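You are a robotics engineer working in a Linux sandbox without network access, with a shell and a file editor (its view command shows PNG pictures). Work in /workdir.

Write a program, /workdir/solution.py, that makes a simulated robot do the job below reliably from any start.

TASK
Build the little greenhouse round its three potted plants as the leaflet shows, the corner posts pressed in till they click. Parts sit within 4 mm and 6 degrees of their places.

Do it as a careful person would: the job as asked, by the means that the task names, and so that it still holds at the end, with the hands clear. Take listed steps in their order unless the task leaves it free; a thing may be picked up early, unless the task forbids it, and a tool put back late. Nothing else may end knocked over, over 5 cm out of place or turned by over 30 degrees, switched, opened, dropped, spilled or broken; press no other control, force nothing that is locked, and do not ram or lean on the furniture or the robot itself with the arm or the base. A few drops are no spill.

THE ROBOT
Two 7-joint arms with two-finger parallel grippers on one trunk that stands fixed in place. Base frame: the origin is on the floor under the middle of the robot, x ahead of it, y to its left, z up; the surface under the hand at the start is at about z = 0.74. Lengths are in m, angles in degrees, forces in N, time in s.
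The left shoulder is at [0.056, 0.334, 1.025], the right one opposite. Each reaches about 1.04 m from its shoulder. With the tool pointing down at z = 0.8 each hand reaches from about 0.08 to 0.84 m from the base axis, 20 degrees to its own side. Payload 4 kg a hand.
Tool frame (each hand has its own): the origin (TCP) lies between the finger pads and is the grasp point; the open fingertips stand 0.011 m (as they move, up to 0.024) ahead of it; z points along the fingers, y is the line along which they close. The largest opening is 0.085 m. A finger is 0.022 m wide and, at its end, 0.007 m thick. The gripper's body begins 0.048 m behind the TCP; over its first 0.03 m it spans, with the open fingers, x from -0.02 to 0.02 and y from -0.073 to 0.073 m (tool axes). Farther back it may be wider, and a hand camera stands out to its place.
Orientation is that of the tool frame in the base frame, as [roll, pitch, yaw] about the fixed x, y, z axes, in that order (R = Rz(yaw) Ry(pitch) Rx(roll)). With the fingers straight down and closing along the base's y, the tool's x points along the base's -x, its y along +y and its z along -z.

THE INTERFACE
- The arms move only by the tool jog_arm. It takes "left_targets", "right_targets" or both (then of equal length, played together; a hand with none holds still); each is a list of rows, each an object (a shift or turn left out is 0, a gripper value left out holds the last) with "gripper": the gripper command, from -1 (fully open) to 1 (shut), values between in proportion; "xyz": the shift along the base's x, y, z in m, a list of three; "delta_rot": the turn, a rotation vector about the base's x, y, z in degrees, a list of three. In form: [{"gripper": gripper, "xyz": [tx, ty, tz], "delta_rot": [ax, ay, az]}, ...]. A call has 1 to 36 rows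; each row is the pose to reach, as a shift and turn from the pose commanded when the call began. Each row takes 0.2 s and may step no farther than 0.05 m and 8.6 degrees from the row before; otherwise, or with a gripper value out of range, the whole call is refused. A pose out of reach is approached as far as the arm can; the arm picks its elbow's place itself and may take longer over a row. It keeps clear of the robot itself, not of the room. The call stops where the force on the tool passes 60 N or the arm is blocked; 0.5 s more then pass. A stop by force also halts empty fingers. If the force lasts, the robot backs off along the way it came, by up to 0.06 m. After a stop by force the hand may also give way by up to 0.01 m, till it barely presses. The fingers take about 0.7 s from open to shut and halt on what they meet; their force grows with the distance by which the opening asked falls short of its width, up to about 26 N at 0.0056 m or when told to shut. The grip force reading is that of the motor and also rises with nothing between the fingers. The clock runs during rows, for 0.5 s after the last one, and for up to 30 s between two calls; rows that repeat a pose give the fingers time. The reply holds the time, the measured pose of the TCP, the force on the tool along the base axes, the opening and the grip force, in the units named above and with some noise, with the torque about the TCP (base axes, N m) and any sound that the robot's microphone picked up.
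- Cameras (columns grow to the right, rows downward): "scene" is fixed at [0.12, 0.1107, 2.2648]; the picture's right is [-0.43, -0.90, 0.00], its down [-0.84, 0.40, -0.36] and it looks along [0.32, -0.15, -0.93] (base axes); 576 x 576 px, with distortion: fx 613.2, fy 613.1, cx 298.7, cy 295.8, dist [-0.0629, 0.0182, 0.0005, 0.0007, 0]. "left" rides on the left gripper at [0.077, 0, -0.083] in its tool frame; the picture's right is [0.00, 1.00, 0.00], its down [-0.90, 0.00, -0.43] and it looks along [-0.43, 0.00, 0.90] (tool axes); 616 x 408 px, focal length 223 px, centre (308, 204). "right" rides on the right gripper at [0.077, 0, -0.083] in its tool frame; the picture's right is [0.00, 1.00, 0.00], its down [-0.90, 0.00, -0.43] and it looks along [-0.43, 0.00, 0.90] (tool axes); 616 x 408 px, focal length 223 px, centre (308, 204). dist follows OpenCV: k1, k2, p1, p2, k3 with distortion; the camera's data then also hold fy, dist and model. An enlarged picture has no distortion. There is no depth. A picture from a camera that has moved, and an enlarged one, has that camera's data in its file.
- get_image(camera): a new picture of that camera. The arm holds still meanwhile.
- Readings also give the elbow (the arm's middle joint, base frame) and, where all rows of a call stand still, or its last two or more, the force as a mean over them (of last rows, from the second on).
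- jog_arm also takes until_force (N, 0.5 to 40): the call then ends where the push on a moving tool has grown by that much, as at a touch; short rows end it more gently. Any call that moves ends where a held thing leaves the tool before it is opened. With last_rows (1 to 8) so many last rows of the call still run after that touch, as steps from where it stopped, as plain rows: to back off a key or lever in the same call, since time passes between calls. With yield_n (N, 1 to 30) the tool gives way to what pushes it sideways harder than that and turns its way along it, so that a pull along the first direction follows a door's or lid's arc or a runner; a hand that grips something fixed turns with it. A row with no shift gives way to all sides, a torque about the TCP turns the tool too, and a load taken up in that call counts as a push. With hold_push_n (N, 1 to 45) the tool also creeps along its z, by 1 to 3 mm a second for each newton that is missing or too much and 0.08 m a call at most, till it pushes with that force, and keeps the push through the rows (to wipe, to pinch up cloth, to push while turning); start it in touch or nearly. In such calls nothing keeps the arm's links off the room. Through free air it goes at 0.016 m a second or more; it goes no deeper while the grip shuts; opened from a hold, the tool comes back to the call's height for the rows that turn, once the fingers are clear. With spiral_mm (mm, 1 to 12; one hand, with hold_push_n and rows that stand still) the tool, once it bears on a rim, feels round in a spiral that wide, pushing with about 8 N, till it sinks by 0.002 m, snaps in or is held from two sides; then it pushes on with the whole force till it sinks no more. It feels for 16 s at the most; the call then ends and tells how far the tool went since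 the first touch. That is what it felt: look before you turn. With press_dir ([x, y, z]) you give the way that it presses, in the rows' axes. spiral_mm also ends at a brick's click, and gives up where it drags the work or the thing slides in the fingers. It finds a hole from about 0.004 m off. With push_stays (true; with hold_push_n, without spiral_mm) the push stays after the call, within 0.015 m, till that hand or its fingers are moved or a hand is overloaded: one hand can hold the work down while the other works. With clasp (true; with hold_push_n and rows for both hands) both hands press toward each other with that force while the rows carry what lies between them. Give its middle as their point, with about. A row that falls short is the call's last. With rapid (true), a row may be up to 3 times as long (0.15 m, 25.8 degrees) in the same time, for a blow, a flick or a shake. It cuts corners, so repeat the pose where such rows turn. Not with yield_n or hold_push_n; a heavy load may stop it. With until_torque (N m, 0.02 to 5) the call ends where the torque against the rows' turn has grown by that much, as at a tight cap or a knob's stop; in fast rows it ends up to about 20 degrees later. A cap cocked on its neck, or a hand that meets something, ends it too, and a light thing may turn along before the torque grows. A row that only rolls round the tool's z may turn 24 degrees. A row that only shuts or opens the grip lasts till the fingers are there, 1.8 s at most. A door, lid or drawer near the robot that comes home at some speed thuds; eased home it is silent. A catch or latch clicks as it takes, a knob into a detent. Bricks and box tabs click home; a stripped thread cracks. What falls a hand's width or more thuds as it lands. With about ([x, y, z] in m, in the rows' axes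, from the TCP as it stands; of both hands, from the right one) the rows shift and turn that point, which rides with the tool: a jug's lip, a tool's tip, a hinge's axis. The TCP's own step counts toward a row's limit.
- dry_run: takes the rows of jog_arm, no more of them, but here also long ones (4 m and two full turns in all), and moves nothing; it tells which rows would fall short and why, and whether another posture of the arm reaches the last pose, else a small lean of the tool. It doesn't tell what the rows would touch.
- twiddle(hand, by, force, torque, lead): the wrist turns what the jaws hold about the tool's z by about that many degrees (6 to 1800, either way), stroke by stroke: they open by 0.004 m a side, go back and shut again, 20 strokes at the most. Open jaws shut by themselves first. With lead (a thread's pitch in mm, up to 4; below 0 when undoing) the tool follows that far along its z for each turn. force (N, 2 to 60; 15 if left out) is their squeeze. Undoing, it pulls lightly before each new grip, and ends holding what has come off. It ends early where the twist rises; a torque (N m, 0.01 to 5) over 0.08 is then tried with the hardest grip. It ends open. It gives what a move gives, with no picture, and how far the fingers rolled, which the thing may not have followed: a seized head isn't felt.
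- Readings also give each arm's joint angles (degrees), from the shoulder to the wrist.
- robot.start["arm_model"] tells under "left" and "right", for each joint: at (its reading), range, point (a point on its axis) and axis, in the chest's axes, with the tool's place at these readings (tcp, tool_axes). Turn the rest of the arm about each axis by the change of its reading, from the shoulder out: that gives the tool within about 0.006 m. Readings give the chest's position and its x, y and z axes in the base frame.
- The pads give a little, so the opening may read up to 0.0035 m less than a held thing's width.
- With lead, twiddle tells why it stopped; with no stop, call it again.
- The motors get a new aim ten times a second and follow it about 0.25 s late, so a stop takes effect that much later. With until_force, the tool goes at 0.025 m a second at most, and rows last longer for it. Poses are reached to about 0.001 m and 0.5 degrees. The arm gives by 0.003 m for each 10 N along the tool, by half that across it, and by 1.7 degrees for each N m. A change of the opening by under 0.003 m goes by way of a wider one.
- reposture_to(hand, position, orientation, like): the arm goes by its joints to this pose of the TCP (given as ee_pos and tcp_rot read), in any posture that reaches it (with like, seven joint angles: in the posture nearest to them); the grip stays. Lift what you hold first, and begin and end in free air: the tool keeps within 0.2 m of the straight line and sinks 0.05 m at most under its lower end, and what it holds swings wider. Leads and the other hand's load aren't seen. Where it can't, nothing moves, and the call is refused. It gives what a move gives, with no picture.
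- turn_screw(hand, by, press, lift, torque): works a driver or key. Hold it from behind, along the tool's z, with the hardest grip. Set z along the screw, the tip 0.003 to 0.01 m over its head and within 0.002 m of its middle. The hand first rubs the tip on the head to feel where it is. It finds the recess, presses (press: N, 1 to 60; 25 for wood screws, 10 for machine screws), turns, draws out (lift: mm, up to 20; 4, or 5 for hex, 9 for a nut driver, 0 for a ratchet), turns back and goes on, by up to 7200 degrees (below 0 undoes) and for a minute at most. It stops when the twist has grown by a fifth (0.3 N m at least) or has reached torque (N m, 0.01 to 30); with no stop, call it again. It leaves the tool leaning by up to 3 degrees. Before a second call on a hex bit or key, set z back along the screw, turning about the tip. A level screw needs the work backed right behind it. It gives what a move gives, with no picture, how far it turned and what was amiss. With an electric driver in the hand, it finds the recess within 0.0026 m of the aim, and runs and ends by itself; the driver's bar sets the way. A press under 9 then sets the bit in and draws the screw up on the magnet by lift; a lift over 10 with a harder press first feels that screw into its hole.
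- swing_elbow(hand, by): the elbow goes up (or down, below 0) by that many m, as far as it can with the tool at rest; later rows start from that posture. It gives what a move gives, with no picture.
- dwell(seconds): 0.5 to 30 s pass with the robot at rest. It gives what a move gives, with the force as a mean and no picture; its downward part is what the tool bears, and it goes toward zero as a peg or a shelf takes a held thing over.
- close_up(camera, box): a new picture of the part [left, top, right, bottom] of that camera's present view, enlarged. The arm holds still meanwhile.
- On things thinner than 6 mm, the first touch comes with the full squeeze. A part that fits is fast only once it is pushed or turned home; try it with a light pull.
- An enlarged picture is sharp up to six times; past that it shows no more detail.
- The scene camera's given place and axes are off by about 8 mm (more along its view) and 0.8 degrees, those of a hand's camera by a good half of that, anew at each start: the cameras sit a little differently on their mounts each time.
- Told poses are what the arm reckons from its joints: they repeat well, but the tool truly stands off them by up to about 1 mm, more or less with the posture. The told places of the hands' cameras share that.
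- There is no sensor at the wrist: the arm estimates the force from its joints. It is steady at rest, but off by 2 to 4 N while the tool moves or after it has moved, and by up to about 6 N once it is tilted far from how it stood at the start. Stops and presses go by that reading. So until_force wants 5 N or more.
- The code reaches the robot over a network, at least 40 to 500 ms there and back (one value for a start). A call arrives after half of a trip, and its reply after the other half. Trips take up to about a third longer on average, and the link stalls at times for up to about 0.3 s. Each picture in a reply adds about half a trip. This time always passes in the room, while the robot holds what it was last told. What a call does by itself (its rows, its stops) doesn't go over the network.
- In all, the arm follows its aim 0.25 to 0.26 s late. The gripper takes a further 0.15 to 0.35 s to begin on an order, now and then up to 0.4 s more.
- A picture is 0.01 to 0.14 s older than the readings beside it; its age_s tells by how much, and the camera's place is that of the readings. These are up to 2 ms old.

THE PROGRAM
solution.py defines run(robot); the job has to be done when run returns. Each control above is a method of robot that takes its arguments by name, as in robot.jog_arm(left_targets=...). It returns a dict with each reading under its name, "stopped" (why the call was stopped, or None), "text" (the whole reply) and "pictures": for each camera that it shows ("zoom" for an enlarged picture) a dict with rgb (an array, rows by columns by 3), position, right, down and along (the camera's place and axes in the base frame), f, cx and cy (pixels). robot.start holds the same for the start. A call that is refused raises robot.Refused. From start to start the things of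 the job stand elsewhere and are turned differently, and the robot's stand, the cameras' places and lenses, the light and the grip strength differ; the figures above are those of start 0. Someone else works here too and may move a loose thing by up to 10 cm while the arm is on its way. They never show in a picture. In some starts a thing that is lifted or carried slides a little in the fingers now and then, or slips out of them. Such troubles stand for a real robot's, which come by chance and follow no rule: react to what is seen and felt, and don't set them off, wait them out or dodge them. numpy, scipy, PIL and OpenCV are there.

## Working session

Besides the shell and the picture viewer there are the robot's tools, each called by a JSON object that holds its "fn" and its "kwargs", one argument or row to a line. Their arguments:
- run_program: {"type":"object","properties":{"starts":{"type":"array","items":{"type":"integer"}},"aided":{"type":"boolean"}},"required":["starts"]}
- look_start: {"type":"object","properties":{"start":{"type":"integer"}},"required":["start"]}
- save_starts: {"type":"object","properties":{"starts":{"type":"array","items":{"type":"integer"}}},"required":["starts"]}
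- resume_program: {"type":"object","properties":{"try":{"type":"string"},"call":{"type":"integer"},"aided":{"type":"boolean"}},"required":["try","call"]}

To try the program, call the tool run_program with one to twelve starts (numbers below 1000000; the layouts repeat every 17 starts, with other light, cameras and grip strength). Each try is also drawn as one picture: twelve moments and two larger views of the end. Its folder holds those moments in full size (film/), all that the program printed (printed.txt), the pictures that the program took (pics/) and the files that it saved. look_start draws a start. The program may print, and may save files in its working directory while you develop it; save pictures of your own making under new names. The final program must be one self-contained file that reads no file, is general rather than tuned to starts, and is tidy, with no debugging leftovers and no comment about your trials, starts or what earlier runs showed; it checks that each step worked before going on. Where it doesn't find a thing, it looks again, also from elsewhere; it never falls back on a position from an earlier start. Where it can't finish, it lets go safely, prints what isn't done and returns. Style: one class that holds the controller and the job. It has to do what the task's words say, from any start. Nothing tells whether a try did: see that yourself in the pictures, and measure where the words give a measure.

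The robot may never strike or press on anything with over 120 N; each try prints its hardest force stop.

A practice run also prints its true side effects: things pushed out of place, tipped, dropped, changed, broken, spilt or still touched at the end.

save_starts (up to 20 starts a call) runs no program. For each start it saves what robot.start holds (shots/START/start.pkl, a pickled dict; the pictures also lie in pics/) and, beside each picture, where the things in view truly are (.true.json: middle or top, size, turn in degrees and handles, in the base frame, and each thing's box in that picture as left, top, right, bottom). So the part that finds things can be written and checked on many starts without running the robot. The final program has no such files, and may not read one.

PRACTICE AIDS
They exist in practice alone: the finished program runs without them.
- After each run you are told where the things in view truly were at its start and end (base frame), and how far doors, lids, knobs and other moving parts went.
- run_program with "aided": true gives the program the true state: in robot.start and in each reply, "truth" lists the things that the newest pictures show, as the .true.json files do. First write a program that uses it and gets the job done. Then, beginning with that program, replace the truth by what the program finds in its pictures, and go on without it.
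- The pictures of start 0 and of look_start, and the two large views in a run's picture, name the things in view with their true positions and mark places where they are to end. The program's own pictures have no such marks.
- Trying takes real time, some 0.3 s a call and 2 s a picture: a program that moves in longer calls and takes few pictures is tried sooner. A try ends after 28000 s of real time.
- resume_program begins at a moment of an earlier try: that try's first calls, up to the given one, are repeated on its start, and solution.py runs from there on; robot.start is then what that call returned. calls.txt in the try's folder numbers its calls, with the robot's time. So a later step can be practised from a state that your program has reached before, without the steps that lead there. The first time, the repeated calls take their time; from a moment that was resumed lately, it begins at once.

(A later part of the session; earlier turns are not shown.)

```bash
cd /workdir && ls -la . src && cat build.sh && cat src/a_geometry.py
```

```text
.:
total 136
drwxr-xr-x  8 agent agent  4096 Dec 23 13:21 .
drwxr-xr-x 22 root  root   4096 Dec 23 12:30 ..
-rwxr-xr-x  1 agent agent   194 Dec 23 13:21 build.sh
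-rw-r--r--  1 agent agent  3678 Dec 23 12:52 cal0.py
-rw-r--r--  1 agent agent   293 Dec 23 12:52 cal4_cam.pkl
-rw-r--r--  1 agent agent   293 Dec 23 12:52 cal4_tcp.pkl
-rw-r--r--  1 agent agent  1207 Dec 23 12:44 chk.py
-rw-r--r--  1 agent agent  5943 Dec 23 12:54 devlib.py
-rw-r--r--  1 agent agent  1205 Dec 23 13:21 devtail.py
-rw-r--r--  1 agent agent  1851 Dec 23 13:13 geo1.py
-rw-r--r--  1 agent agent  2331 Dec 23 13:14 geo2.py
-rw-r--r--  1 agent agent  1903 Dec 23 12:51 kin.py
-rw-r--r--  1 agent agent   420 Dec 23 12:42 mont.py
drwxr-xr-x  2 agent agent  4096 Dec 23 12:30 pics
drwxr-xr-x  6 agent agent  4096 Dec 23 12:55 runs
drwxr-xr-x 19 agent agent  4096 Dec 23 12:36 shots
-rw-r--r--  1 agent agent 40406 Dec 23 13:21 solution.py
drwxr-xr-x  2 agent agent  4096 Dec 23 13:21 src
drwxr-xr-x  3 agent agent  4096 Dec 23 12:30 start0
-rw-r--r--  1 agent agent   505 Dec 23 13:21 t1.py
-rw-r--r--  1 agent agent  3132 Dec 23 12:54 t_body.py
drwxr-xr-x  2 agent agent  4096 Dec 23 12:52 v
-rw-r--r--  1 agent agent  1814 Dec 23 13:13 vt.py

src:
total 52
drwxr-xr-x 2 agent agent  4096 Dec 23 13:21 .
drwxr-xr-x 8 agent agent  4096 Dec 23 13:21 ..
-rw-r--r-- 1 agent agent  7433 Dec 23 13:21 a_geometry.py
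-rw-r--r-- 1 agent agent  3963 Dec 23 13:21 b_shapes.py
-rw-r--r-- 1 agent agent 11360 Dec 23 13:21 c_vision.py
-rw-r--r-- 1 agent agent  4914 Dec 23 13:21 d_arms.py
-rw-r--r-- 1 agent agent 11531 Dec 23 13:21 e_job.py
#!/bin/bash
cd /workdir; if [ "$1" = final ]; then cat src/*.py > solution.py; else cat src/*.py ${1:-devtail.py} > solution.py; fi
python3 -c "import ast;ast.parse(open('solution.py').read())"
"""Builds the little greenhouse: pots, posts, wall panes, roof frame, roof panes, ridge cap.

Every part has a small 3-D model. The hand cameras are calibrated on the slate base; parts are
found by colour and then measured by fitting the model's edges to enlarged pictures.
"""
from itertools import product
from types import SimpleNamespace as Record

import cv2
import numpy as np
from scipy.ndimage import maximum_filter1d
from scipy.optimize import least_squares
from scipy.spatial import ConvexHull
from scipy.spatial.transform import Rotation

MM = 0.001
DEG = np.pi / 180
UP = np.array([0.0, 0.0, 1.0])


# ---------------------------------------------------------------- rigid poses (4 x 4)

def pose(position=(0, 0, 0), rotation=None):
    matrix = np.eye(4)
    matrix[:3, 3] = position
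    if rotation is not None:
        matrix[:3, :3] = rotation
    return matrix


def shift(x=0.0, y=0.0, z=0.0):
    return pose((x, y, z))


def spin(vector):
    """Rotation matrix of a rotation vector in radians."""
    return cv2.Rodrigues(np.array(vector, float))[0]


def rotvec(rotation):
    return Rotation.from_matrix(rotation).as_rotvec()


def turn(axis, degrees):
    return pose(rotation=spin(np.eye(3)["xyz".index(axis)] * degrees * DEG))


def inverse(matrix):
    return pose(-matrix[:3, :3].T @ matrix[:3, 3], matrix[:3, :3].T)


def carry(matrix, points):
    return np.asarray(points) @ matrix[:3, :3].T + matrix[:3, 3]


def nudge(matrix, step):
    """The pose after a small shift and turn along its own axes."""
    return matrix @ pose(step[:3], spin(step[3:]))


def offset(first, second):
    """The step with which nudge leads from the first pose to the second."""
    between = inverse(first) @ second
    return np.r_[between[:3, 3], rotvec(between[:3, :3])]


def unit(vectors):
    return vectors / np.maximum(np.linalg.norm(vectors, axis=-1, keepdims=True), 1e-12)


def heading(matrix):
    return np.degrees(np.arctan2(matrix[1, 0], matrix[0, 0]))


def tilt(matrix):
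    return np.degrees(np.arccos(np.clip(matrix[2, 2], -1, 1)))


def spread(along, across, height, roll, pitch, yaw):
    """Standard deviations of a pose along its own axes, given in mm and degrees."""
    return np.r_[np.array([along, across, height]) * MM, np.array([roll, pitch, yaw]) * DEG]


# ---------------------------------------------------------------- shapes made of convex solids (mm)

def block(xs, ys, zs):
    return list(product(xs, ys, zs))


def circle(radius, z, x=0.0, y=0.0, count=24):
    angles = np.arange(count) * 2 * np.pi / count
    return [(x + radius * np.cos(a), y + radius * np.sin(a), z) for a in angles]


def lathe(profile, x=0.0, y=0.0, count=24):
    return [point for radius, z in profile for point in circle(radius, z, x, y, count)]


def square(half, z, x=0.0, y=0.0):
    return [(x + half * i, y + half * j, z) for i, j in ((-1, -1), (1, -1), (1, 1), (-1, 1))]


def mirrored(points, flips=((1, 1), (-1, 1), (1, -1), (-1, -1))):
    return [np.array(points, float) * (i, j, 1) for i, j in flips]


def bulk(solids):
    """The bounding planes of convex solids, stacked, with the index of each solid's first."""
    planes = [np.unique(ConvexHull(np.array(s) * MM).equations.round(7), axis=0) for s in solids]
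    return Record(planes=np.vstack(planes), first=np.cumsum([0] + [len(p) for p in planes[:-1]]))


def distance(body, points):
    """How far points lie outside the solids (below 0: inside)."""
    heights = points @ body.planes[:, :3].T + body.planes[:, 3]
    return np.maximum.reduceat(heights, body.first, axis=1).min(axis=1)


def hides(body, points, eye):
    """Which points the solids hide from the eye."""
    start = points @ body.planes[:, :3].T + body.planes[:, 3]
    rate = (eye - points) @ body.planes[:, :3].T
    rate[np.abs(rate) < 1e-12] = 1e-12
    crossing = -start / rate
    enter = np.maximum.reduceat(np.where(rate < 0, crossing, 0), body.first, axis=1)
    leave = np.minimum.reduceat(np.where(rate > 0, crossing, 1), body.first, axis=1)
    return (np.maximum(enter, 0) < np.minimum(leave, 1)).any(axis=1)


def make_shape(colour, solids, holes=(), cover=()):
    """A part's model: its solids, and points along their edges with the two faces that meet there.

    holes are outlines (anticlockwise, facing up); cover is solids that only hide things.
    """
    edges = []
    for corners in solids:
        hull = ConvexHull(np.array(corners) * MM)
        for i, neighbours in enumerate(hull.neighbors):
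            for j in neighbours[neighbours > i]:
                normals = hull.equations[[i, j], :3]
                if normals[0] @ normals[1] < 0.9999:
                    ends = hull.points[np.intersect1d(hull.simplices[i], hull.simplices[j])]
                    edges.append((*ends, *normals, False))
    for outline in holes:
        outline = np.array(outline) * MM
        for a, b in zip(outline, np.roll(outline, -1, axis=0)):
            edges.append((a, b, UP, unit(np.cross(UP, b - a)), True))
    rows = []
    for a, b, one, other, is_hole in edges:
        count = max(1, int(1.2 * np.sqrt(np.linalg.norm(b - a) / MM)))
        rows += [np.r_[a + (b - a) * (k + 0.5) / count, unit(b - a), one, other, is_hole] for k in range(count)]
    rows = np.array(rows)
    body = bulk(solids)
    # Where solids join flush, or one lies inside another, there is no edge to see.
    side = np.cross(rows[:, 3:6], rows[:, 6:9])
    angles = (np.arange(24) + 0.37) * np.pi / 12
    filled = sum(distance(body, rows[:, :3] + 0.2 * MM * (np.cos(a) * rows[:, 6:9] + np.sin(a) * side)) < 0
                 for a in angles)
    rounded = np.sum(rows[:, 6:9] * rows[:, 9:12], axis=1) > 0.85
    keep = (rows[:, 12] > 0) | np.where(rounded, filled <= 12, (filled != 12) & (filled < 22))
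    rows, rounded = rows[keep], rounded[keep]
    return Record(points=rows[:, :3], tangents=rows[:, 3:6], one=rows[:, 6:9], other=rows[:, 9:12],
                  hole=rows[:, 12] > 0, rounded=rounded, colour=np.full(len(rows), colour), solid=body,
                  body=bulk([*solids, *cover]), corners=np.vstack([*solids, *cover]) * MM)


def merge(members):
    """One rigid model from (shape, pose) pairs."""
    def gather(key, move=lambda place, values: values):
        return np.concatenate([move(place, getattr(shape, key)) for shape, place in members])

    def rotate(place, vectors):
        return vectors @ place[:3, :3].T

    counts = np.cumsum([0] + [len(shape.body.planes) for shape, _ in members])
    body = Record(planes=np.vstack([shape.body.planes @ inverse(place) for shape, place in members]),
                  first=np.concatenate([shape.body.first + n for (shape, _), n in zip(members, counts)]))
    return Record(points=gather("points", carry), tangents=gather("tangents", rotate), one=gather("one", rotate),
                  other=gather("other", rotate), hole=gather("hole"), rounded=gather("rounded"),
                  colour=gather("colour"), solid=members[0][0].solid, body=body, corners=gather("corners", carry))


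def pane_border(half_length, low, high, faces, border=6.7):
    """The four bars of a pane, as (x, across the pane, through it) triples."""
    inner = half_length - border
    return [block((-half_length, -inner), (low, high), faces), block((inner, half_length), (low, high), faces),
            block((-inner, inner), (low, low + border), faces), block((-inner, inner), (high - border, high), faces)]
```

```bash
cd /workdir && cat src/b_shapes.py src/c_vision.py
```

```text
def make_shapes():
    """The models. x runs along a part and z up; the origin is in the middle of the face that it sits on."""
    here, ends, sides = pose(), ((1, 1), (-1, 1)), ((1, 1), (1, -1))
    slab = [block((-120, 120), (-75, 75), (-22, 0))]
    sockets = [square(6.3, 0, x, y) for x in (-100, 100) for y in (-55, 55)]
    rings = [circle(radius, 10, x)[::way] for x in (-60, 0, 60) for radius, way in ((20.1, 1), (23.9, -1))]
    rib = block((2.1, 9), (2.1, 9), (0, 85)) + block((3.4, 8), (3.4, 8), (95,))
    gable = [(x, y, z) for x in (103, 109) for y, z in ((-60, 0), (60, 0), (-60, 15.5), (60, 15.5), (0, 43))]
    ledge = [(x, y, z) for x in (91, 103) for y, z in ((-60, 0), (60, 0), (-60, 10.2), (60, 10.2), (0, 37))]
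    shapes = {
        "base": merge([(make_shape("slate", slab, sockets), here),
                       (make_shape("any", [block((-1, 1), (-1, 1), (-9, -8))], rings,
                                   [lathe([(20, 0), (20, 3)], x, count=8) for x in (-60, 0, 60)]), here)]),
        "pot": make_shape("clay", [lathe([(17.5, 0.4), (21.3, 32.7)], count=36), lathe([(23, 32.7), (23, 42.5)], count=36)],
                          [circle(20.3, 42.5, count=36)], [lathe([(17, 46), (19, 54), (8, 67)], count=12)]),
        "post": make_shape("white", mirrored(rib) + [block((-4, 4), (-4, 4), (0, 95)),
                                                     square(6, 0) + square(6, -11.5) + square(4, -14),
                                                     lathe([(3.1, 95), (3.1, 98), (1.5, 102.3)], count=12)]),
        "frame": make_shape("white", mirrored(gable, ends) + mirrored(ledge, ends)
                            + mirrored(block((-109, 109), (46, 64), (0, 8)), sides)
                            + mirrored(block((-109, 109), (60, 64), (8, 18)), sides)
                            + [block((-103, 103), (-7, 7), (27.5, 44))],
                            [circle(3.5, 44, x, count=12) for x in (-60, 60)]),
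        "roof pane": merge([(make_shape("green", pane_border(101.5, -27, 27, (0, 3))), here),
                            (make_shape("any", [lathe([(7, 3), (7, 16.7), (5.8, 17.9)], count=16)]), here)]),
        "cap": make_shape("green", [block((-100, 100), (-11.9, 11.9), (0, 2.8)), block((-84.5, 84.5), (-4, 4), (2.8, 16.6))]
                          + [lathe([(3, 0), (3, -8.5), (1.3, -12)], x, count=12) for x in (-60, 60)])}
    for kind, half in (("long pane", 94.5), ("short pane", 49.5)):
        shapes[kind] = make_shape("green", [np.array(bar)[:, [0, 2, 1]] for bar in pane_border(half, 0, 93, (-1.5, 1.5))])
    return shapes


def finger_reach(gap):
    """How far the fingertips stand ahead of the TCP at this opening."""
    return 0.0238 - 0.0128 * (max(gap - 0.01, 0) / 0.075) ** 2.2


def gripper_solids(gap):
    """Fingers, links, palm, wrist and camera in the tool frame (mm)."""
    half, tip = gap / 2 / MM, finger_reach(gap) / MM
    pad = block((-11.2, 11.2), (half, half + 7.5), (tip - 38, tip - 3)) + block((-8, 8), (half, half + 7.5), (tip,))
    back = block((-9, 9), (half + 7, half + 14), (tip - 48, tip - 8))
    link = block((-14, 14), (half + 5, half + 22), (tip - 42,)) + block((-19, 19), (5, 58 + half * 0.35), (-64, -80))
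    sides = ((1, 1), (1, -1))
    return mirrored(pad, sides) + mirrored(back, sides) + mirrored(link, sides) + [
        block((-21, 21), (-40, 40), (-80, -50)), lathe([(40, -84), (46, -150), (46, -260)], count=8),
        block((52, 104), (-24, 24), (-125, -72))]


def skin(solids):
    """Points all over the solids: their corners and points between them."""
    points = []
    for corners in solids:
        corners = np.array(corners) * MM
        pairs = ConvexHull(corners).simplices[:, [[0, 1], [1, 2], [0, 2]]].reshape(-1, 2)
        for a, b in corners[np.unique(np.sort(pairs, axis=1), axis=0)]:
            points.append(np.linspace(a, b, 2 + int(np.linalg.norm(b - a) / 0.016)))
    return np.unique(np.vstack(points).round(4), axis=0)


# ---------------------------------------------------------------- pictures

CELL, LAYER = 2.5 * MM, 4 * MM    # the grid on which things are sought


def ramp(values, low, high):
    return np.clip((values - low) / (high - low), 0, 1)


def colour_share(rgb, colour):
    """How surely (0 to 1) white-balanced pixels have a colour."""
    total = rgb.sum(axis=-1) + 12
    red, green, blue = (rgb[..., k] / total for k in range(3))
    if colour == "green":
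        return ramp(green - red, 0.015, 0.06) * ramp(green - blue, 0.0, 0.03)
    if colour == "white":
        return ramp(red - blue, 0.16, 0.10) * ramp(green - red, 0.04, 0.015) * ramp(total, 150, 240)
    if colour == "slate":
        return ramp(red - blue, 0.10, 0.05) * ramp(green - red, 0.05, 0.025) * ramp(total, 100, 160)
    if colour == "clay":
        return ramp(red - 2 * green + blue, 0.07, 0.14) * ramp(red - green, 0.10, 0.16)
    return np.ones_like(total)


def project(view, points):
    local = carry(inverse(view.camera), points)
    return local[..., :2] / np.maximum(local[..., 2:], 0.01) * view.focal + view.centre


def in_picture(view, pixels, margin=3):
    height, width = view.image.shape[:2]
    return ((pixels > margin) & (pixels < (width - 1 - margin, height - 1 - margin))).all(axis=-1)


def sample(image, pixels):
    pixels = pixels.astype(np.float32)
    return cv2.remap(image, pixels[..., 0], pixels[..., 1], cv2.INTER_LINEAR, borderMode=cv2.BORDER_REPLICATE)


def hidden(view, points, blockers):
    """Which points the camera's own gripper or one of the blockers (body, pose) hides."""
    result = np.zeros(len(points), bool)
    for body, place in [view.gripper] + list(blockers):
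        back = inverse(place)
        result |= hides(body, carry(back, points), carry(back, view.camera[:3, 3]))
    return result


def edges_in_view(shape, place, view, blockers):
    """The model's visible edge points: pixel, normal (into the part), and how a nudge moves them."""
    eye = carry(inverse(place), view.camera[:3, 3])
    sight = unit(eye - shape.points)
    one, other = np.sum(shape.one * sight, axis=1), np.sum(shape.other * sight, axis=1)
    outline = (one * other < 0) & ~shape.hole
    wanted = np.where(shape.hole, one > 0.2, outline | ((one > 0) & (other > 0) & ~shape.rounded))
    wanted &= np.abs(np.sum(shape.tangents * sight, axis=1)) < 0.99
    wanted &= in_picture(view, project(view, carry(place, shape.points)))
    index = np.flatnonzero(wanted)
    outward = unit(shape.one[index] + shape.other[index])
    lifted = shape.points[index] + 0.15 * MM * outward + 0.3 * MM * sight[index]
    seen = ~hides(shape.body, lifted, eye) & ~hidden(view, carry(place, lifted), blockers)
    index, outward = index[seen], outward[seen]
    points = shape.points[index]
    pixels = project(view, carry(place, points))
    along = unit(project(view, carry(place, points + 1e-5 * shape.tangents[index])) - pixels)
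    normals = np.c_[-along[:, 1], along[:, 0]]
    slope = np.stack([np.sum((project(view, carry(place, points + 1e-5 * axis)) - pixels) * normals, axis=1)
                      for axis in np.eye(3)], axis=1) / 1e-5
    outward = np.where(shape.hole[index, None], shape.other[index], outward)
    sign = np.where(np.sum(slope * outward, axis=1) > 0, -1, 1)[:, None]
    normals, slope = normals * sign, slope * sign
    beyond = points + 0.6 * MM * outward
    free = (outline[index] & ~hides(shape.body, beyond, beyond - 0.3 * sight[index])) | shape.hole[index]
    return Record(points=points, pixels=pixels, normals=normals, outline=free, colour=shape.colour[index],
                  jacobian=np.c_[slope, np.cross(points, slope)])


def edge_profiles(view, edges, reach):
    """Edge strength across each edge point, at half-pixel steps from -reach to reach pixels."""
    steps = np.arange(-2 * reach - 4, 2 * reach + 5) / 2
    line = edges.pixels[:, None] + edges.normals[:, None] * steps[None, :, None]
    along = edges.normals[:, None, ::-1] * (1, -1)
    rgb = sum(sample(view.image, line + k * along) for k in (-1.2, 0, 1.2)) / 3
    level = rgb[:, 4:-4].mean(axis=2) + 40
    contrast = np.linalg.norm(rgb[:, 5:-3] - rgb[:, 3:-5], axis=2) / level
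    share = np.empty(rgb.shape[:2])
    for colour in np.unique(edges.colour):
        share[edges.colour == colour] = colour_share(rgb[edges.colour == colour], colour)
    inside, outside = np.maximum(share[:, 7:-1], share[:, 8:]), share[:, :-8]
    fitting = np.where(edges.outline[:, None], inside * (1 - 0.5 * outside), 0.6 * np.minimum(inside, outside))
    return contrast, fitting


def search_pose(shape, place, views, sigma, blockers):
    """The nudge, within about 2.5 sigma, that puts the most model edges on picture edges."""
    tables = []
    for view in views:
        edges = edges_in_view(shape, place, view, blockers)
        if len(edges.points):
            reach = int(np.clip(2.5 * np.percentile(np.linalg.norm(edges.jacobian * sigma, axis=1), 90), 4, 70))
            contrast, fitting = edge_profiles(view, edges, reach)
            peak = contrast / np.maximum(maximum_filter1d(contrast, 7, axis=1), 1e-6)
            strength = np.pad(contrast / (contrast + 0.05) * peak ** 2 * fitting, ((0, 0), (1, 1)))
            stride = 1 + len(edges.points) // 300
            tables.append((edges.jacobian[::stride].astype(np.float32), strength[::stride], reach))
    if not tables:
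        return place
    random = np.random.default_rng(0)
    best, scale = np.zeros((1, 6)), 1.2
    while True:
        trials = best[random.integers(len(best), size=1500)] + random.normal(size=(1500, 6)) * sigma * scale
        trials = np.vstack([best, trials]).astype(np.float32)
        score, widest = -0.5 * np.sum((trials / sigma) ** 2, axis=1), 0
        for jacobian, strength, reach in tables:
            width = reach * scale / 8
            widest = max(widest, width)
            blurred = maximum_filter1d(strength, 2 * int(2 * width) + 1, axis=1)
            blurred = cv2.GaussianBlur(blurred, (0, 0), sigmaX=max(width, 0.7), sigmaY=1e-3)
            column = np.clip((2 * (trials @ jacobian.T + reach) + 1.5).astype(np.int32), 0, strength.shape[1] - 1)
            score += blurred.ravel()[column + np.arange(len(strength)) * strength.shape[1]].sum(axis=1)
        best = trials[np.argsort(-score)[:30]]
        if widest < 0.2:
            return nudge(place, best[0].astype(float))
        scale *= 0.55


def match_edges(shape, place, view, blockers, reach):
    """The visible edge points with the offset (pixels) and weight of the nearest fitting picture edge."""
    edges = edges_in_view(shape, place, view, blockers)
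    if not len(edges.points):
        edges.offset = edges.weight = np.zeros(0)
        return edges
    contrast, fitting = edge_profiles(view, edges, reach)
    steps = np.arange(-2 * reach + 1, 2 * reach) / 2
    before, middle, after = contrast[:, :-2], contrast[:, 1:-1], contrast[:, 2:]
    strength = middle / (middle + 0.05) * fitting[:, 1:-1] * ((middle >= before) & (middle > after) & (middle > 0.02))
    pick = np.arange(len(middle)), np.argmax(strength * np.exp(-(steps / reach) ** 2), axis=1)
    bend = np.minimum(before[pick] - 2 * middle[pick] + after[pick], -1e-6)
    edges.offset = steps[pick[1]] + np.clip(0.25 * (before[pick] - after[pick]) / bend, -0.25, 0.25)
    edges.weight = strength[pick]
    return edges


def fit_pose(shape, guess, views, sigma, blockers=(), search=True):
    """Fits a model to pictures. Gives its pose, the share of its outline found, and the uncertainty."""
    place = search_pose(shape, guess, views, sigma, blockers) if search else guess
    for reach in (4, 3, 2, 2):
        matches = [match_edges(shape, place, view, blockers, reach) for view in views]
        jacobian, found, weight, outline = (np.concatenate([getattr(m, key) for m in matches])
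                                            for key in ("jacobian", "offset", "weight", "outline"))
        step, drift = np.zeros(6), offset(guess, place)
        for _ in range(4):
            trust = weight / (1 + ((found - jacobian @ step) / (0.3 * reach)) ** 2) ** 2
            information = jacobian.T @ (jacobian * trust[:, None]) + np.diag(sigma ** -2.0)
            step = np.linalg.solve(information, jacobian.T @ (trust * found) - drift / sigma ** 2)
        place = nudge(place, step)
    hit = (np.abs(found - jacobian @ step) < 1.2) & (weight > 0.1)
    return Record(pose=place, quality=(hit & outline).sum() / max(outline.sum(), 20), hits=hit.sum(),
                  doubt=np.sqrt(np.diag(np.linalg.inv(information))), matches=matches)


def colour_layers(views, colour, xs, ys):
    """A function of height: the views' mean share of a colour over the grid xs by ys at that height."""
    shares = [np.dstack([colour_share(v.image, colour) * v.clear, v.clear]).astype(np.float32) for v in views]
    grid = np.dstack(np.meshgrid(xs, ys, indexing="ij"))
    layers = {}

    def layer(level):
        if level not in layers:
            points = np.dstack([grid, np.full(grid.shape[:2], level * LAYER)])
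            total = sum(sample(share, pixels) * in_picture(view, pixels)[..., None] for view, share in zip(views, shares)
                        for pixels in [project(view, points)])
            layers[level] = cv2.GaussianBlur(total[..., 0] / np.maximum(total[..., 1], 1), (0, 0), 0.7)
        return layers[level]
    return layer


def probes(shape):
    """Points in a model's solids, and points just outside them."""
    random = np.random.default_rng(0)
    cloud = shape.points[random.integers(len(shape.points), size=4000)] + random.normal(size=(4000, 3)) * 4 * MM
    depth = distance(shape.solid, cloud)

    def scattered(points, count=40):
        chosen = [points[0]]
        gaps = np.full(len(points), np.inf)
        while len(chosen) < count:
            gaps = np.minimum(gaps, np.linalg.norm(points - chosen[-1], axis=1))
            chosen.append(points[gaps.argmax()])
        return np.array(chosen)
    return scattered(cloud[(depth < -0.9 * MM) & (depth > -3 * MM)]), scattered(cloud[(depth > 5 * MM) & (depth < 8 * MM)])


def propose(shape, resting, yaws, layer, xs, ys, count):
    """The poses, resting so at any of these yaws, where the colour best fills the model and not its rim."""
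    margin = int(0.14 / CELL)
    rows, columns = len(xs) - 2 * margin, len(ys) - 2 * margin
    best, best_yaw = np.full((rows, columns), -np.inf, np.float32), np.zeros((rows, columns))
    inside, outside = probes(shape)
    for yaw in yaws:
        score = np.zeros((rows, columns), np.float32)
        for points, add in ((inside, np.add), (outside, np.subtract)):
            cells = np.rint(carry(turn("z", yaw) @ resting, points) / (CELL, CELL, LAYER)).astype(int)
            for i, j, level in cells + (margin, margin, 0):
                add(score, layer(level)[i:i + rows, j:j + columns], out=score)
        best_yaw[score > best] = yaw
        np.maximum(best, score, out=best)
    proposals = []
    while len(proposals) < count and best.max() > 0.12 * len(inside):
        i, j = np.unravel_index(best.argmax(), best.shape)
        proposals.append((best[i, j] / len(inside),
                          shift(xs[i + margin], ys[j + margin]) @ turn("z", best_yaw[i, j]) @ resting))
        best[max(i - 7, 0):i + 8, max(j - 7, 0):j + 8] = -np.inf
    return proposals
```

```bash
cd /workdir && cat src/d_arms.py src/e_job.py devtail.py vt.py
```

```text
# ---------------------------------------------------------------- arms

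DOWN = pose(rotation=np.diag([1.0, -1.0, -1.0]))    # fingers down, camera on the far side


def upright_tool(position, yaw=0.0, lean=0.0):
    """A tool pose; with lean above 0 the fingers point toward the camera's side."""
    return pose(position) @ turn("z", yaw) @ DOWN @ turn("y", lean)


def swing_and_yaw(tool):
    """Splits an orientation into a yaw about the vertical and the swing away from it."""
    axis = np.cross(-UP, tool[:3, 2])
    swing = unit(axis) * np.arctan2(np.linalg.norm(axis), -tool[2, 2])
    return swing, heading(pose(rotation=spin(-swing)) @ tool)


def path(start, end, stride, yaw=None):
    """Poses from start to end, a row apart. The hand never rolls through camera-toward-the-robot."""
    (swing, start_yaw), (end_swing, end_yaw) = swing_and_yaw(start), swing_and_yaw(end)
    if yaw is not None:
        start_yaw += 360 * round((yaw - start_yaw) / 360)
    if abs((end_yaw - start_yaw + 180) % 360 - 180) < 30 and yaw is None:
        end_yaw = start_yaw + (end_yaw - start_yaw + 180) % 360 - 180
    angle = np.linalg.norm(end_swing - swing) / DEG + abs(end_yaw - start_yaw)
    count = int(max(1, np.ceil(np.linalg.norm(end[:3, 3] - start[:3, 3]) / stride), np.ceil(angle / 8.4)))
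    return [pose(start[:3, 3] + (end - start)[:3, 3] * t, spin(swing + (end_swing - swing) * t))
            @ turn("z", start_yaw + (end_yaw - start_yaw) * t) @ DOWN for t in np.arange(1, count + 1) / count]


def make_arm(start, hand):
    model, chest = start["arm_model"][hand], pose(start["chest position"], np.array(start["chest axes"]).T)
    points = carry(chest, model["point"])
    tool = chest @ pose(model["tcp"], Rotation.from_matrix(np.array(model["tool_axes"]).T).as_matrix())
    return Record(at=np.radians(model["at"]), limits=np.radians(model["range"]), points=points, tool=tool,
                  axes=unit(np.array(model["axis"]) @ chest[:3, :3].T), way=np.sign(model["axis"][0][2]),
                  lengths=np.linalg.norm(np.diff([points[1], points[3], points[5], tool[:3, 3]], axis=0), axis=1))


def forward(arm, joints):
    """The tool's pose, the joints' places and the Jacobian at these joint angles."""
    chain, points, axes = pose(), [], []
    for point, axis, angle in zip(arm.points, arm.axes, joints - arm.at):
        points.append(carry(chain, point))
        axes.append(chain[:3, :3] @ axis)
        rotation = spin(axis * angle)
        chain = chain @ pose(point - rotation @ point, rotation)
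    tool, points, axes = chain @ arm.tool, np.array(points), np.array(axes)
    return tool, points, np.vstack([np.cross(axes, tool[:3, 3] - points).T, axes.T])


def follow(arm, joints, target):
    """The joints after a jog to a near pose (least joint motion), the joints' places, and the miss."""
    for _ in range(4):
        tool, points, jacobian = forward(arm, joints)
        error = np.r_[(target - tool)[:3, 3], rotvec(target[:3, :3] @ tool[:3, :3].T)]
        joints = joints + jacobian.T @ np.linalg.solve(jacobian @ jacobian.T + 1e-4 * np.eye(6), error)
        joints = np.clip(joints, *arm.limits.T)
    return joints, points, np.linalg.norm(error * (1, 1, 1, 0.1, 0.1, 0.1))


def elbow_up(arm, tool):
    """Joint angles (degrees) that reach a pose with the elbow straight up, and the wrist's place."""
    upper, lower, hand = arm.lengths
    wrist = tool[:3, 3] - hand * tool[:3, 2]
    line = wrist - arm.points[1]
    span = np.clip(np.linalg.norm(line), upper - lower + MM, upper + lower - 1e-6)
    azimuth = np.arctan2(line[1], line[0])
    rise = np.arctan2(line[2], np.hypot(*line[:2])) + np.arccos((upper ** 2 + span ** 2 - lower ** 2) / (2 * upper * span))
    bend = np.pi - np.arccos((upper ** 2 + lower ** 2 - span ** 2) / (2 * upper * lower))
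    forearm = spin(UP * azimuth) @ (np.cos(rise - bend), 0, np.sin(rise - bend))
    elbow_axis, wrist_axis = spin(UP * azimuth)[:, 1], unit(np.cross(forearm, tool[:3, 2]))

    def angle(first, second, about):
        return np.arctan2(np.cross(first, second) @ about, first @ second)
    return np.degrees([arm.way * azimuth, np.pi / 2 - rise, 0, bend, -arm.way * angle(elbow_axis, wrist_axis, forearm),
                       angle(forearm, tool[:3, 2], wrist_axis),
                       -arm.way * angle(wrist_axis, -tool[:3, 1], tool[:3, 2])]), wrist


def strain(arm, tool):
    """How awkward a pose is for the arm: 0 when easy, above about 10 when out of the question."""
    joints, wrist = elbow_up(arm, tool)
    stretch = np.linalg.norm(wrist - arm.points[1]) - arm.lengths[:2].sum()
    excess = np.array([(stretch + 0.035) / 0.008, (joints[3] - 130) / 3.5, (abs(joints[4]) - 90) / 20,
                       (24 - joints[5]) / 6, (joints[5] - 100) / 4, (abs(joints[6]) - 135) / 9,
                       (WALL + 0.13 - wrist[1]) / 0.012])
    return np.sum(np.maximum(excess, 0) ** 2)


# ---------------------------------------------------------------- the job

WALL = -0.63                       # nothing of the robot goes farther to the right than this
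AREA = (0.27, 0.90, -0.62, 0.70)   # where things are sought: x from, to, y from, to
PARKED = {"left": upright_tool((0.33, 0.55, 1.08)), "right": upright_tool((0.33, -0.42, 1.08))}
STATIONS = [("left", 0.52, 0.42), ("left", 0.62, 0.17), ("right", 0.62, -0.36), ("right", 0.52, -0.11)]
WOOD, SLATE = np.array([165.0, 127.0, 80.0]), np.array([121.0, 124.0, 129.0])


class Setback(Exception):
    """A step did not work out; the message says how."""


class Greenhouse:
    def __init__(self, robot):
        self.robot = robot
        self.reading = robot.start
        self.shapes = make_shapes()
        self.table = 0.74
        self.base = None
        self.parts = []
        self.hands = {}
        for name in ("left", "right"):
            picture, tool = robot.start["pictures"][name], self.tool(name)
            axes = Rotation.from_matrix(np.c_[picture["right"], picture["down"], picture["along"]]).as_matrix()
            height, width = picture["rgb"].shape[:2]
            self.hands[name] = Record(arm=make_arm(robot.start, name), goal=tool, gap=0.085, load=None, hold=None,
                                      mount=inverse(tool) @ pose(picture["position"], axes), gain=np.ones(3),
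                                      focal=picture["f"], centre=np.array([picture["cx"], picture["cy"]]),
                                      size=np.array([width, height]))

    # ------------------------------------------------------------ moving

    def tool(self, hand):
        angles = self.reading[hand + "_tcp_rot"]
        return pose(self.reading[hand + "_ee_pos"], Rotation.from_euler("xyz", angles, degrees=True).as_matrix())

    def joints(self, hand):
        return np.radians(self.reading[hand + "_joint angles"])

    def gap(self, hand):
        return self.reading[hand + "_finger_gap"]

    def jog(self, hand, rows, gap=None, **options):
        """Plays poses as rows, with the fingers going to the gap. Says whether the call was stopped."""
        state = self.hands[hand]
        state.gap = state.gap if gap is None else gap
        while rows:
            far = [np.linalg.norm(offset(state.goal, row)[3:]) > 160 * DEG for row in rows[:36]]
            count = far.index(True) if True in far else len(far)
            targets = [{"xyz": (row - state.goal)[:3, 3].tolist(), "gripper": float(1 - 2 * state.gap / 0.085),
                        "delta_rot": (rotvec(row[:3, :3] @ state.goal[:3, :3].T) / DEG).tolist()} for row in rows[:count]]
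            self.reading = self.robot.jog_arm(**{hand + "_targets": targets}, **options)
            state.goal, rows = rows[count - 1], rows[count:]
            if self.reading["stopped"] or "out of reach" in self.reading["text"]:
                state.goal = self.tool(hand)
                return True
        return False

    def move(self, hand, *targets, gap=None, stride=0.045, **options):
        """Goes through poses in straight lines, pausing at each corner."""
        rows, start = [], self.hands[hand].goal
        for target in targets:
            rows += rows[-1:] + path(start, target, stride)
            start = target
        return self.jog(hand, rows, gap, **options)

    def hand_points(self, hand):
        """Points on the gripper and its load, in the tool frame."""
        state = self.hands[hand]
        points = skin(gripper_solids(max(self.gap(hand), state.gap)))
        if state.load:
            points = np.vstack([points, carry(state.hold, self.shapes[state.load.kind].corners)])
        return points

    def skyline(self, start, end):
        """The height of the tallest thing near the way between two places."""
        way = np.linspace(start[:2, 3], end[:2, 3], 12)
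        loads = [state.load for state in self.hands.values()]
        tops = [self.table + 0.08 if self.parts else self.table + 0.13]
        for part in self.parts:
            if not any(part is load for load in loads):
                corners = carry(part.pose, self.shapes[part.kind].corners)
                if np.linalg.norm(corners[:, None, :2] - way, axis=2).min() < 0.14:
                    tops.append(corners[:, 2].max())
        return max(tops)

    def jog_is_safe(self, hand, rows):
        """Whether the arm would follow these rows and keep its elbow up and off the wall."""
        joints = self.joints(hand)
        for row in rows:
            joints, points, miss = follow(self.hands[hand].arm, joints, row)
            if miss > 2 * MM or points[3, 1] < WALL + 0.12 or points[3, 2] < 1.08 or abs(joints[6]) > 170 * DEG:
                return False
        return abs(joints[2]) < 50 * DEG and 12 * DEG < joints[5] < 110 * DEG and abs(joints[6]) < 160 * DEG

    def travel(self, hand, target, gap=None):
        """Goes to a pose through free air, over everything on the way, with the other arm well clear."""
        other = "left" if hand == "right" else "right"
        side = 1 if other == "left" else -1
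        reach = max(side * (place[:3, 3] - back * place[:3, 2])[1]
                    for place in (target, self.hands[hand].goal) for back in (0, 0.31))
        there = self.hands[other].goal
        if (min(side * (there[:3, 3] - back * there[:3, 2])[1] for back in (0, 0.31)) - reach < 0.24
                and not np.allclose(there, PARKED[other], atol=0.01) and target is not PARKED[hand]):
            self.travel(other, PARKED[other])
        state = self.hands[hand]
        start, points = state.goal, self.hand_points(hand)
        roll = heading(turn("z", state.arm.way * (self.joints(hand)[0] + self.joints(hand)[6]) / DEG))
        roll = state.arm.way * self.joints(hand)[6] / DEG
        hang = max(-(points @ row[2, :3]).min() for row in [start] + path(start, target, 1.0, roll))
        height = self.skyline(start, target) + 0.02 + hang
        up, over = (shift(z=max(0, height - place[2, 3])) @ place for place in (start, target))
        rising = path(start, up, 0.045) if up[2, 3] > start[2, 3] + MM else []
        sinking = path(over, target, 0.045) if over[2, 3] > target[2, 3] + MM else []
        rows = rising + path(up, over, 0.048, roll) + sinking
        if self.jog_is_safe(hand, rows):
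            stopped = self.jog(hand, rows, gap)
        else:
            stopped = self.jog(hand, rising) or self.reposture(hand, over) or self.jog(hand, sinking or [target], gap)
        if stopped:
            raise Setback(f"the {hand} arm was stopped on its way")

    def reposture(self, hand, target):
        state = self.hands[hand]
        try:
            self.reading = self.robot.reposture_to(
                hand=hand, position=target[:3, 3].tolist(), like=elbow_up(state.arm, target)[0].tolist(),
                orientation=Rotation.from_matrix(target[:3, :3]).as_euler("xyz", degrees=True).tolist())
        except self.robot.Refused:
            return True
        state.goal = self.tool(hand) if self.reading["stopped"] else target
        return bool(self.reading["stopped"])

    # ------------------------------------------------------------ looking

    def look(self, hand, points, margin=0.015):
        """An enlarged picture from a hand's camera that shows these points."""
        state, tool = self.hands[hand], self.tool(hand)
        view = Record(hand=hand, tool=tool, camera=tool @ state.mount, focal=state.focal, centre=state.centre,
                      gripper=(bulk(gripper_solids(self.gap(hand))[:7]), tool))
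        rim = np.concatenate([points + margin * way for way in np.vstack([np.eye(3), -np.eye(3)])])
        pixels = np.clip(project(view, rim), 0, state.size)
        low, high = pixels.min(axis=0), pixels.max(axis=0)
        half = state.size / 2 * np.clip(((high - low) / state.size).max(), 1 / 6, 1)
        middle = np.clip((low + high) / 2, half, state.size - half)
        box = np.rint(np.r_[middle - half, middle + half]).astype(int).tolist()
        picture = self.robot.close_up(camera=hand, box=box)["pictures"]["zoom"]
        view.focal, view.centre, view.rgb = picture["f"], np.array([picture["cx"], picture["cy"]]), picture["rgb"]
        return self.develop(view)

    def develop(self, view):
        """Brings a picture up to date with its camera's calibration and white balance."""
        state = self.hands[view.hand]
        view.camera = view.tool @ state.mount
        view.image = cv2.GaussianBlur((view.rgb * state.gain).astype(np.float32), (0, 0), 0.7)
        view.clear = np.ones(view.rgb.shape[:2], np.uint8)
        for corners in gripper_solids(self.gap(view.hand))[:7]:
            outline = project(view, carry(view.tool, np.array(corners) * MM))
            cv2.fillConvexPoly(view.clear, cv2.convexHull(outline.astype(np.int32)), 0)
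        return view

    def viewpoint(self, hand, point, yaw, lean, distance_away):
        """The tool pose from which the camera has a point in the middle of its picture."""
        tool = upright_tool((0, 0, 0), yaw, lean)
        return pose(point - carry(tool @ self.hands[hand].mount, (0, 0, distance_away))) @ tool

    def overview(self, hand, x, y, height=0.42):
        """A picture of the table from a camera over x, y."""
        tool = upright_tool((0, 0, 0), 0, 15)
        self.travel(hand, pose((x, y, self.table + height) - (tool @ self.hands[hand].mount)[:3, 3]) @ tool, gap=0.085)
        return self.look(hand, np.array([(AREA[0] + 0.03, y, self.table), (AREA[1] - 0.03, y, self.table)]), 0)

    def balance(self, hand, colours, reference):
        """Sets a camera's white balance so that the median of these colours becomes the reference."""
        self.hands[hand].gain = reference / np.maximum(np.median(colours, axis=0), 1)

    def calibrate(self, views):
        """Solves for both cameras' mounts and the base's pose from pictures of the base."""
        names, shape = list(self.hands), self.shapes["base"]
        sigma = np.r_[np.tile(spread(8, 8, 12, 1, 1, 1), 2), spread(20, 20, 3, 0.05, 0.05, 5)]
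        sightings = []
        for view in views:
            fit = fit_pose(shape, self.base.pose, [view], spread(5, 5, 8, 0.6, 0.6, 1.5))
            if fit.quality > 0.55:
                found = fit.matches[0]
                good = (found.weight > 0.1) & (np.abs(found.offset) < 1.2)
                sightings.append((view, found.points[good], project(view, carry(fit.pose, found.points[good]))))
        if any(sum(view.hand == name for view, _, _ in sightings) < 3 for name in names):
            raise Setback("the cameras could not be calibrated on the base")

        def misses(steps):
            steps = steps.reshape(3, 6)
            parts = [steps.ravel() / sigma]
            for view, points, pixels in sightings:
                camera = view.tool @ nudge(self.hands[view.hand].mount, steps[names.index(view.hand)])
                trial = Record(camera=camera, focal=view.focal, centre=view.centre)
                parts.append((project(trial, carry(nudge(self.base.pose, steps[2]), points)) - pixels).ravel()
                             * 3 / np.sqrt(len(points)))
            return np.concatenate(parts)
        steps = least_squares(misses, np.zeros(18), x_scale=sigma).x.reshape(3, 6)
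        for name, step in zip(names, steps):
            self.hands[name].mount = nudge(self.hands[name].mount, step)
        self.base.pose = nudge(self.base.pose, steps[2])
        self.table = self.base.pose[2, 3] - 0.022
        return sightings, steps


# ---- dev
import pickle,time
class Rec:
    def __init__(s,robot): s._r=robot; s.start=robot.start; s.Refused=robot.Refused; s.log=[]; s.t0=time.time()
    def __getattr__(s,name):
        def call(**kw):
            try: r=getattr(s._r,name)(**kw)
            except s.Refused as e: s.log.append((name,kw,str(e))); print('  REFUSED',name,e); raise
            s.log.append((name,kw,{**r,'pictures':{k:{a:b for a,b in p.items() if a!='rgb'} for k,p in r['pictures'].items()}}))
            x=[l for l in r['text'].split('\n') if not l.startswith(('left_','right_','chest','time_s')) and 'joints allow' not in l] if name!='close_up' else []
            if x or name=='reposture_to': print(f'  #{len(s.log)} t={r.get("time_s")}',name,x)
            return r
        return call
    def save(s): pickle.dump((s.start,s.log),open('log.pkl','wb')); print('real time',round(time.time()-s.t0))
def run(robot):
    robot=Rec(robot)
    try:
        g=Greenhouse(robot)
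        for h,x,y in STATIONS: g.overview(h,x,y)
        r=robot.close_up(camera='scene',box=[0,0,576,576])
        L=np.array([0.93,0.02,0.87]); 
        g.look('right',np.array([[0.88,0.15,0.8],[1.05,-0.15,1.0]]))
    finally: robot.save()
import glob,pickle,time
exec(''.join(open(f).read() for f in sorted(glob.glob('/workdir/src/[abc]_*.py'))))
np.set_printoptions(precision=3,suppress=True,linewidth=200)
cal=pickle.load(open('/workdir/cal4_tcp.pkl','rb')); a=np.radians(25.5)
M0=pose([0.077,0,-0.083],np.array([[0,1,0],[-np.cos(a),0,-np.sin(a)],[-np.sin(a),0,np.cos(a)]]).T)
def oldviews():
    pics={}
    for r in('004','005'): pics.update(pickle.load(open(f'/workdir/runs/{r}_start4/pics.pkl','rb')))
    V={};gain={}
    for h,n in(('left','Lbase0'),('right','Rbase0')):
        m=np.median(pics[n]['rgb'][60:130,150:450].reshape(-1,3),0); print(h,m); gain[h]=m.mean()/m*np.array([.97,1,1.04])
    for n,P in pics.items():
        tool=pose(*P['tool'])
        V[n]=Record(name=n,tool=tool,camera=tool@nudge(M0,cal[P['hand']]),focal=P['f'],centre=np.array([P['cx'],P['cy']]),image=cv2.GaussianBlur((P['rgb']*gain[P['hand']]).astype('f4'),(0,0),.7),gripper=(bulk(gripper_solids(P['gap'])),tool))
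    return V
def draw(v,items,blockers=(),k=2):
    im=cv2.resize(np.clip(v.image,0,255).astype('u1')[:,:,::-1].copy(),None,fx=k,fy=k)
    for sh,T in items:
        m=match_edges(sh,T,v,blockers,2)
        for u,o,w,ol in zip(m.pixels,m.offset,m.weight,m.outline):
            c=((0,255,0) if ol else (255,255,0)) if w>.1 and abs(o)<1.2 else ((0,0,255) if ol else (255,0,255))
            cv2.circle(im,tuple(((u+.5)*k-.5).round().astype(int).tolist()),1 if k<2 else 2,c,-1)
    return im
def tile(ims,cols,fn,scale=1):
    while len(ims)%cols: ims=ims+[ims[0]*0]
    im=np.vstack([np.hstack(ims[i:i+cols]) for i in range(0,len(ims),cols)]); cv2.imwrite(fn,cv2.resize(im,None,fx=scale,fy=scale,interpolation=cv2.INTER_AREA))
def show(T): return f"{(T[:3,3]*1000).round(1)} rpy {Rotation.from_matrix(T[:3,:3]).as_euler('xyz',degrees=True).round(2)}"
```

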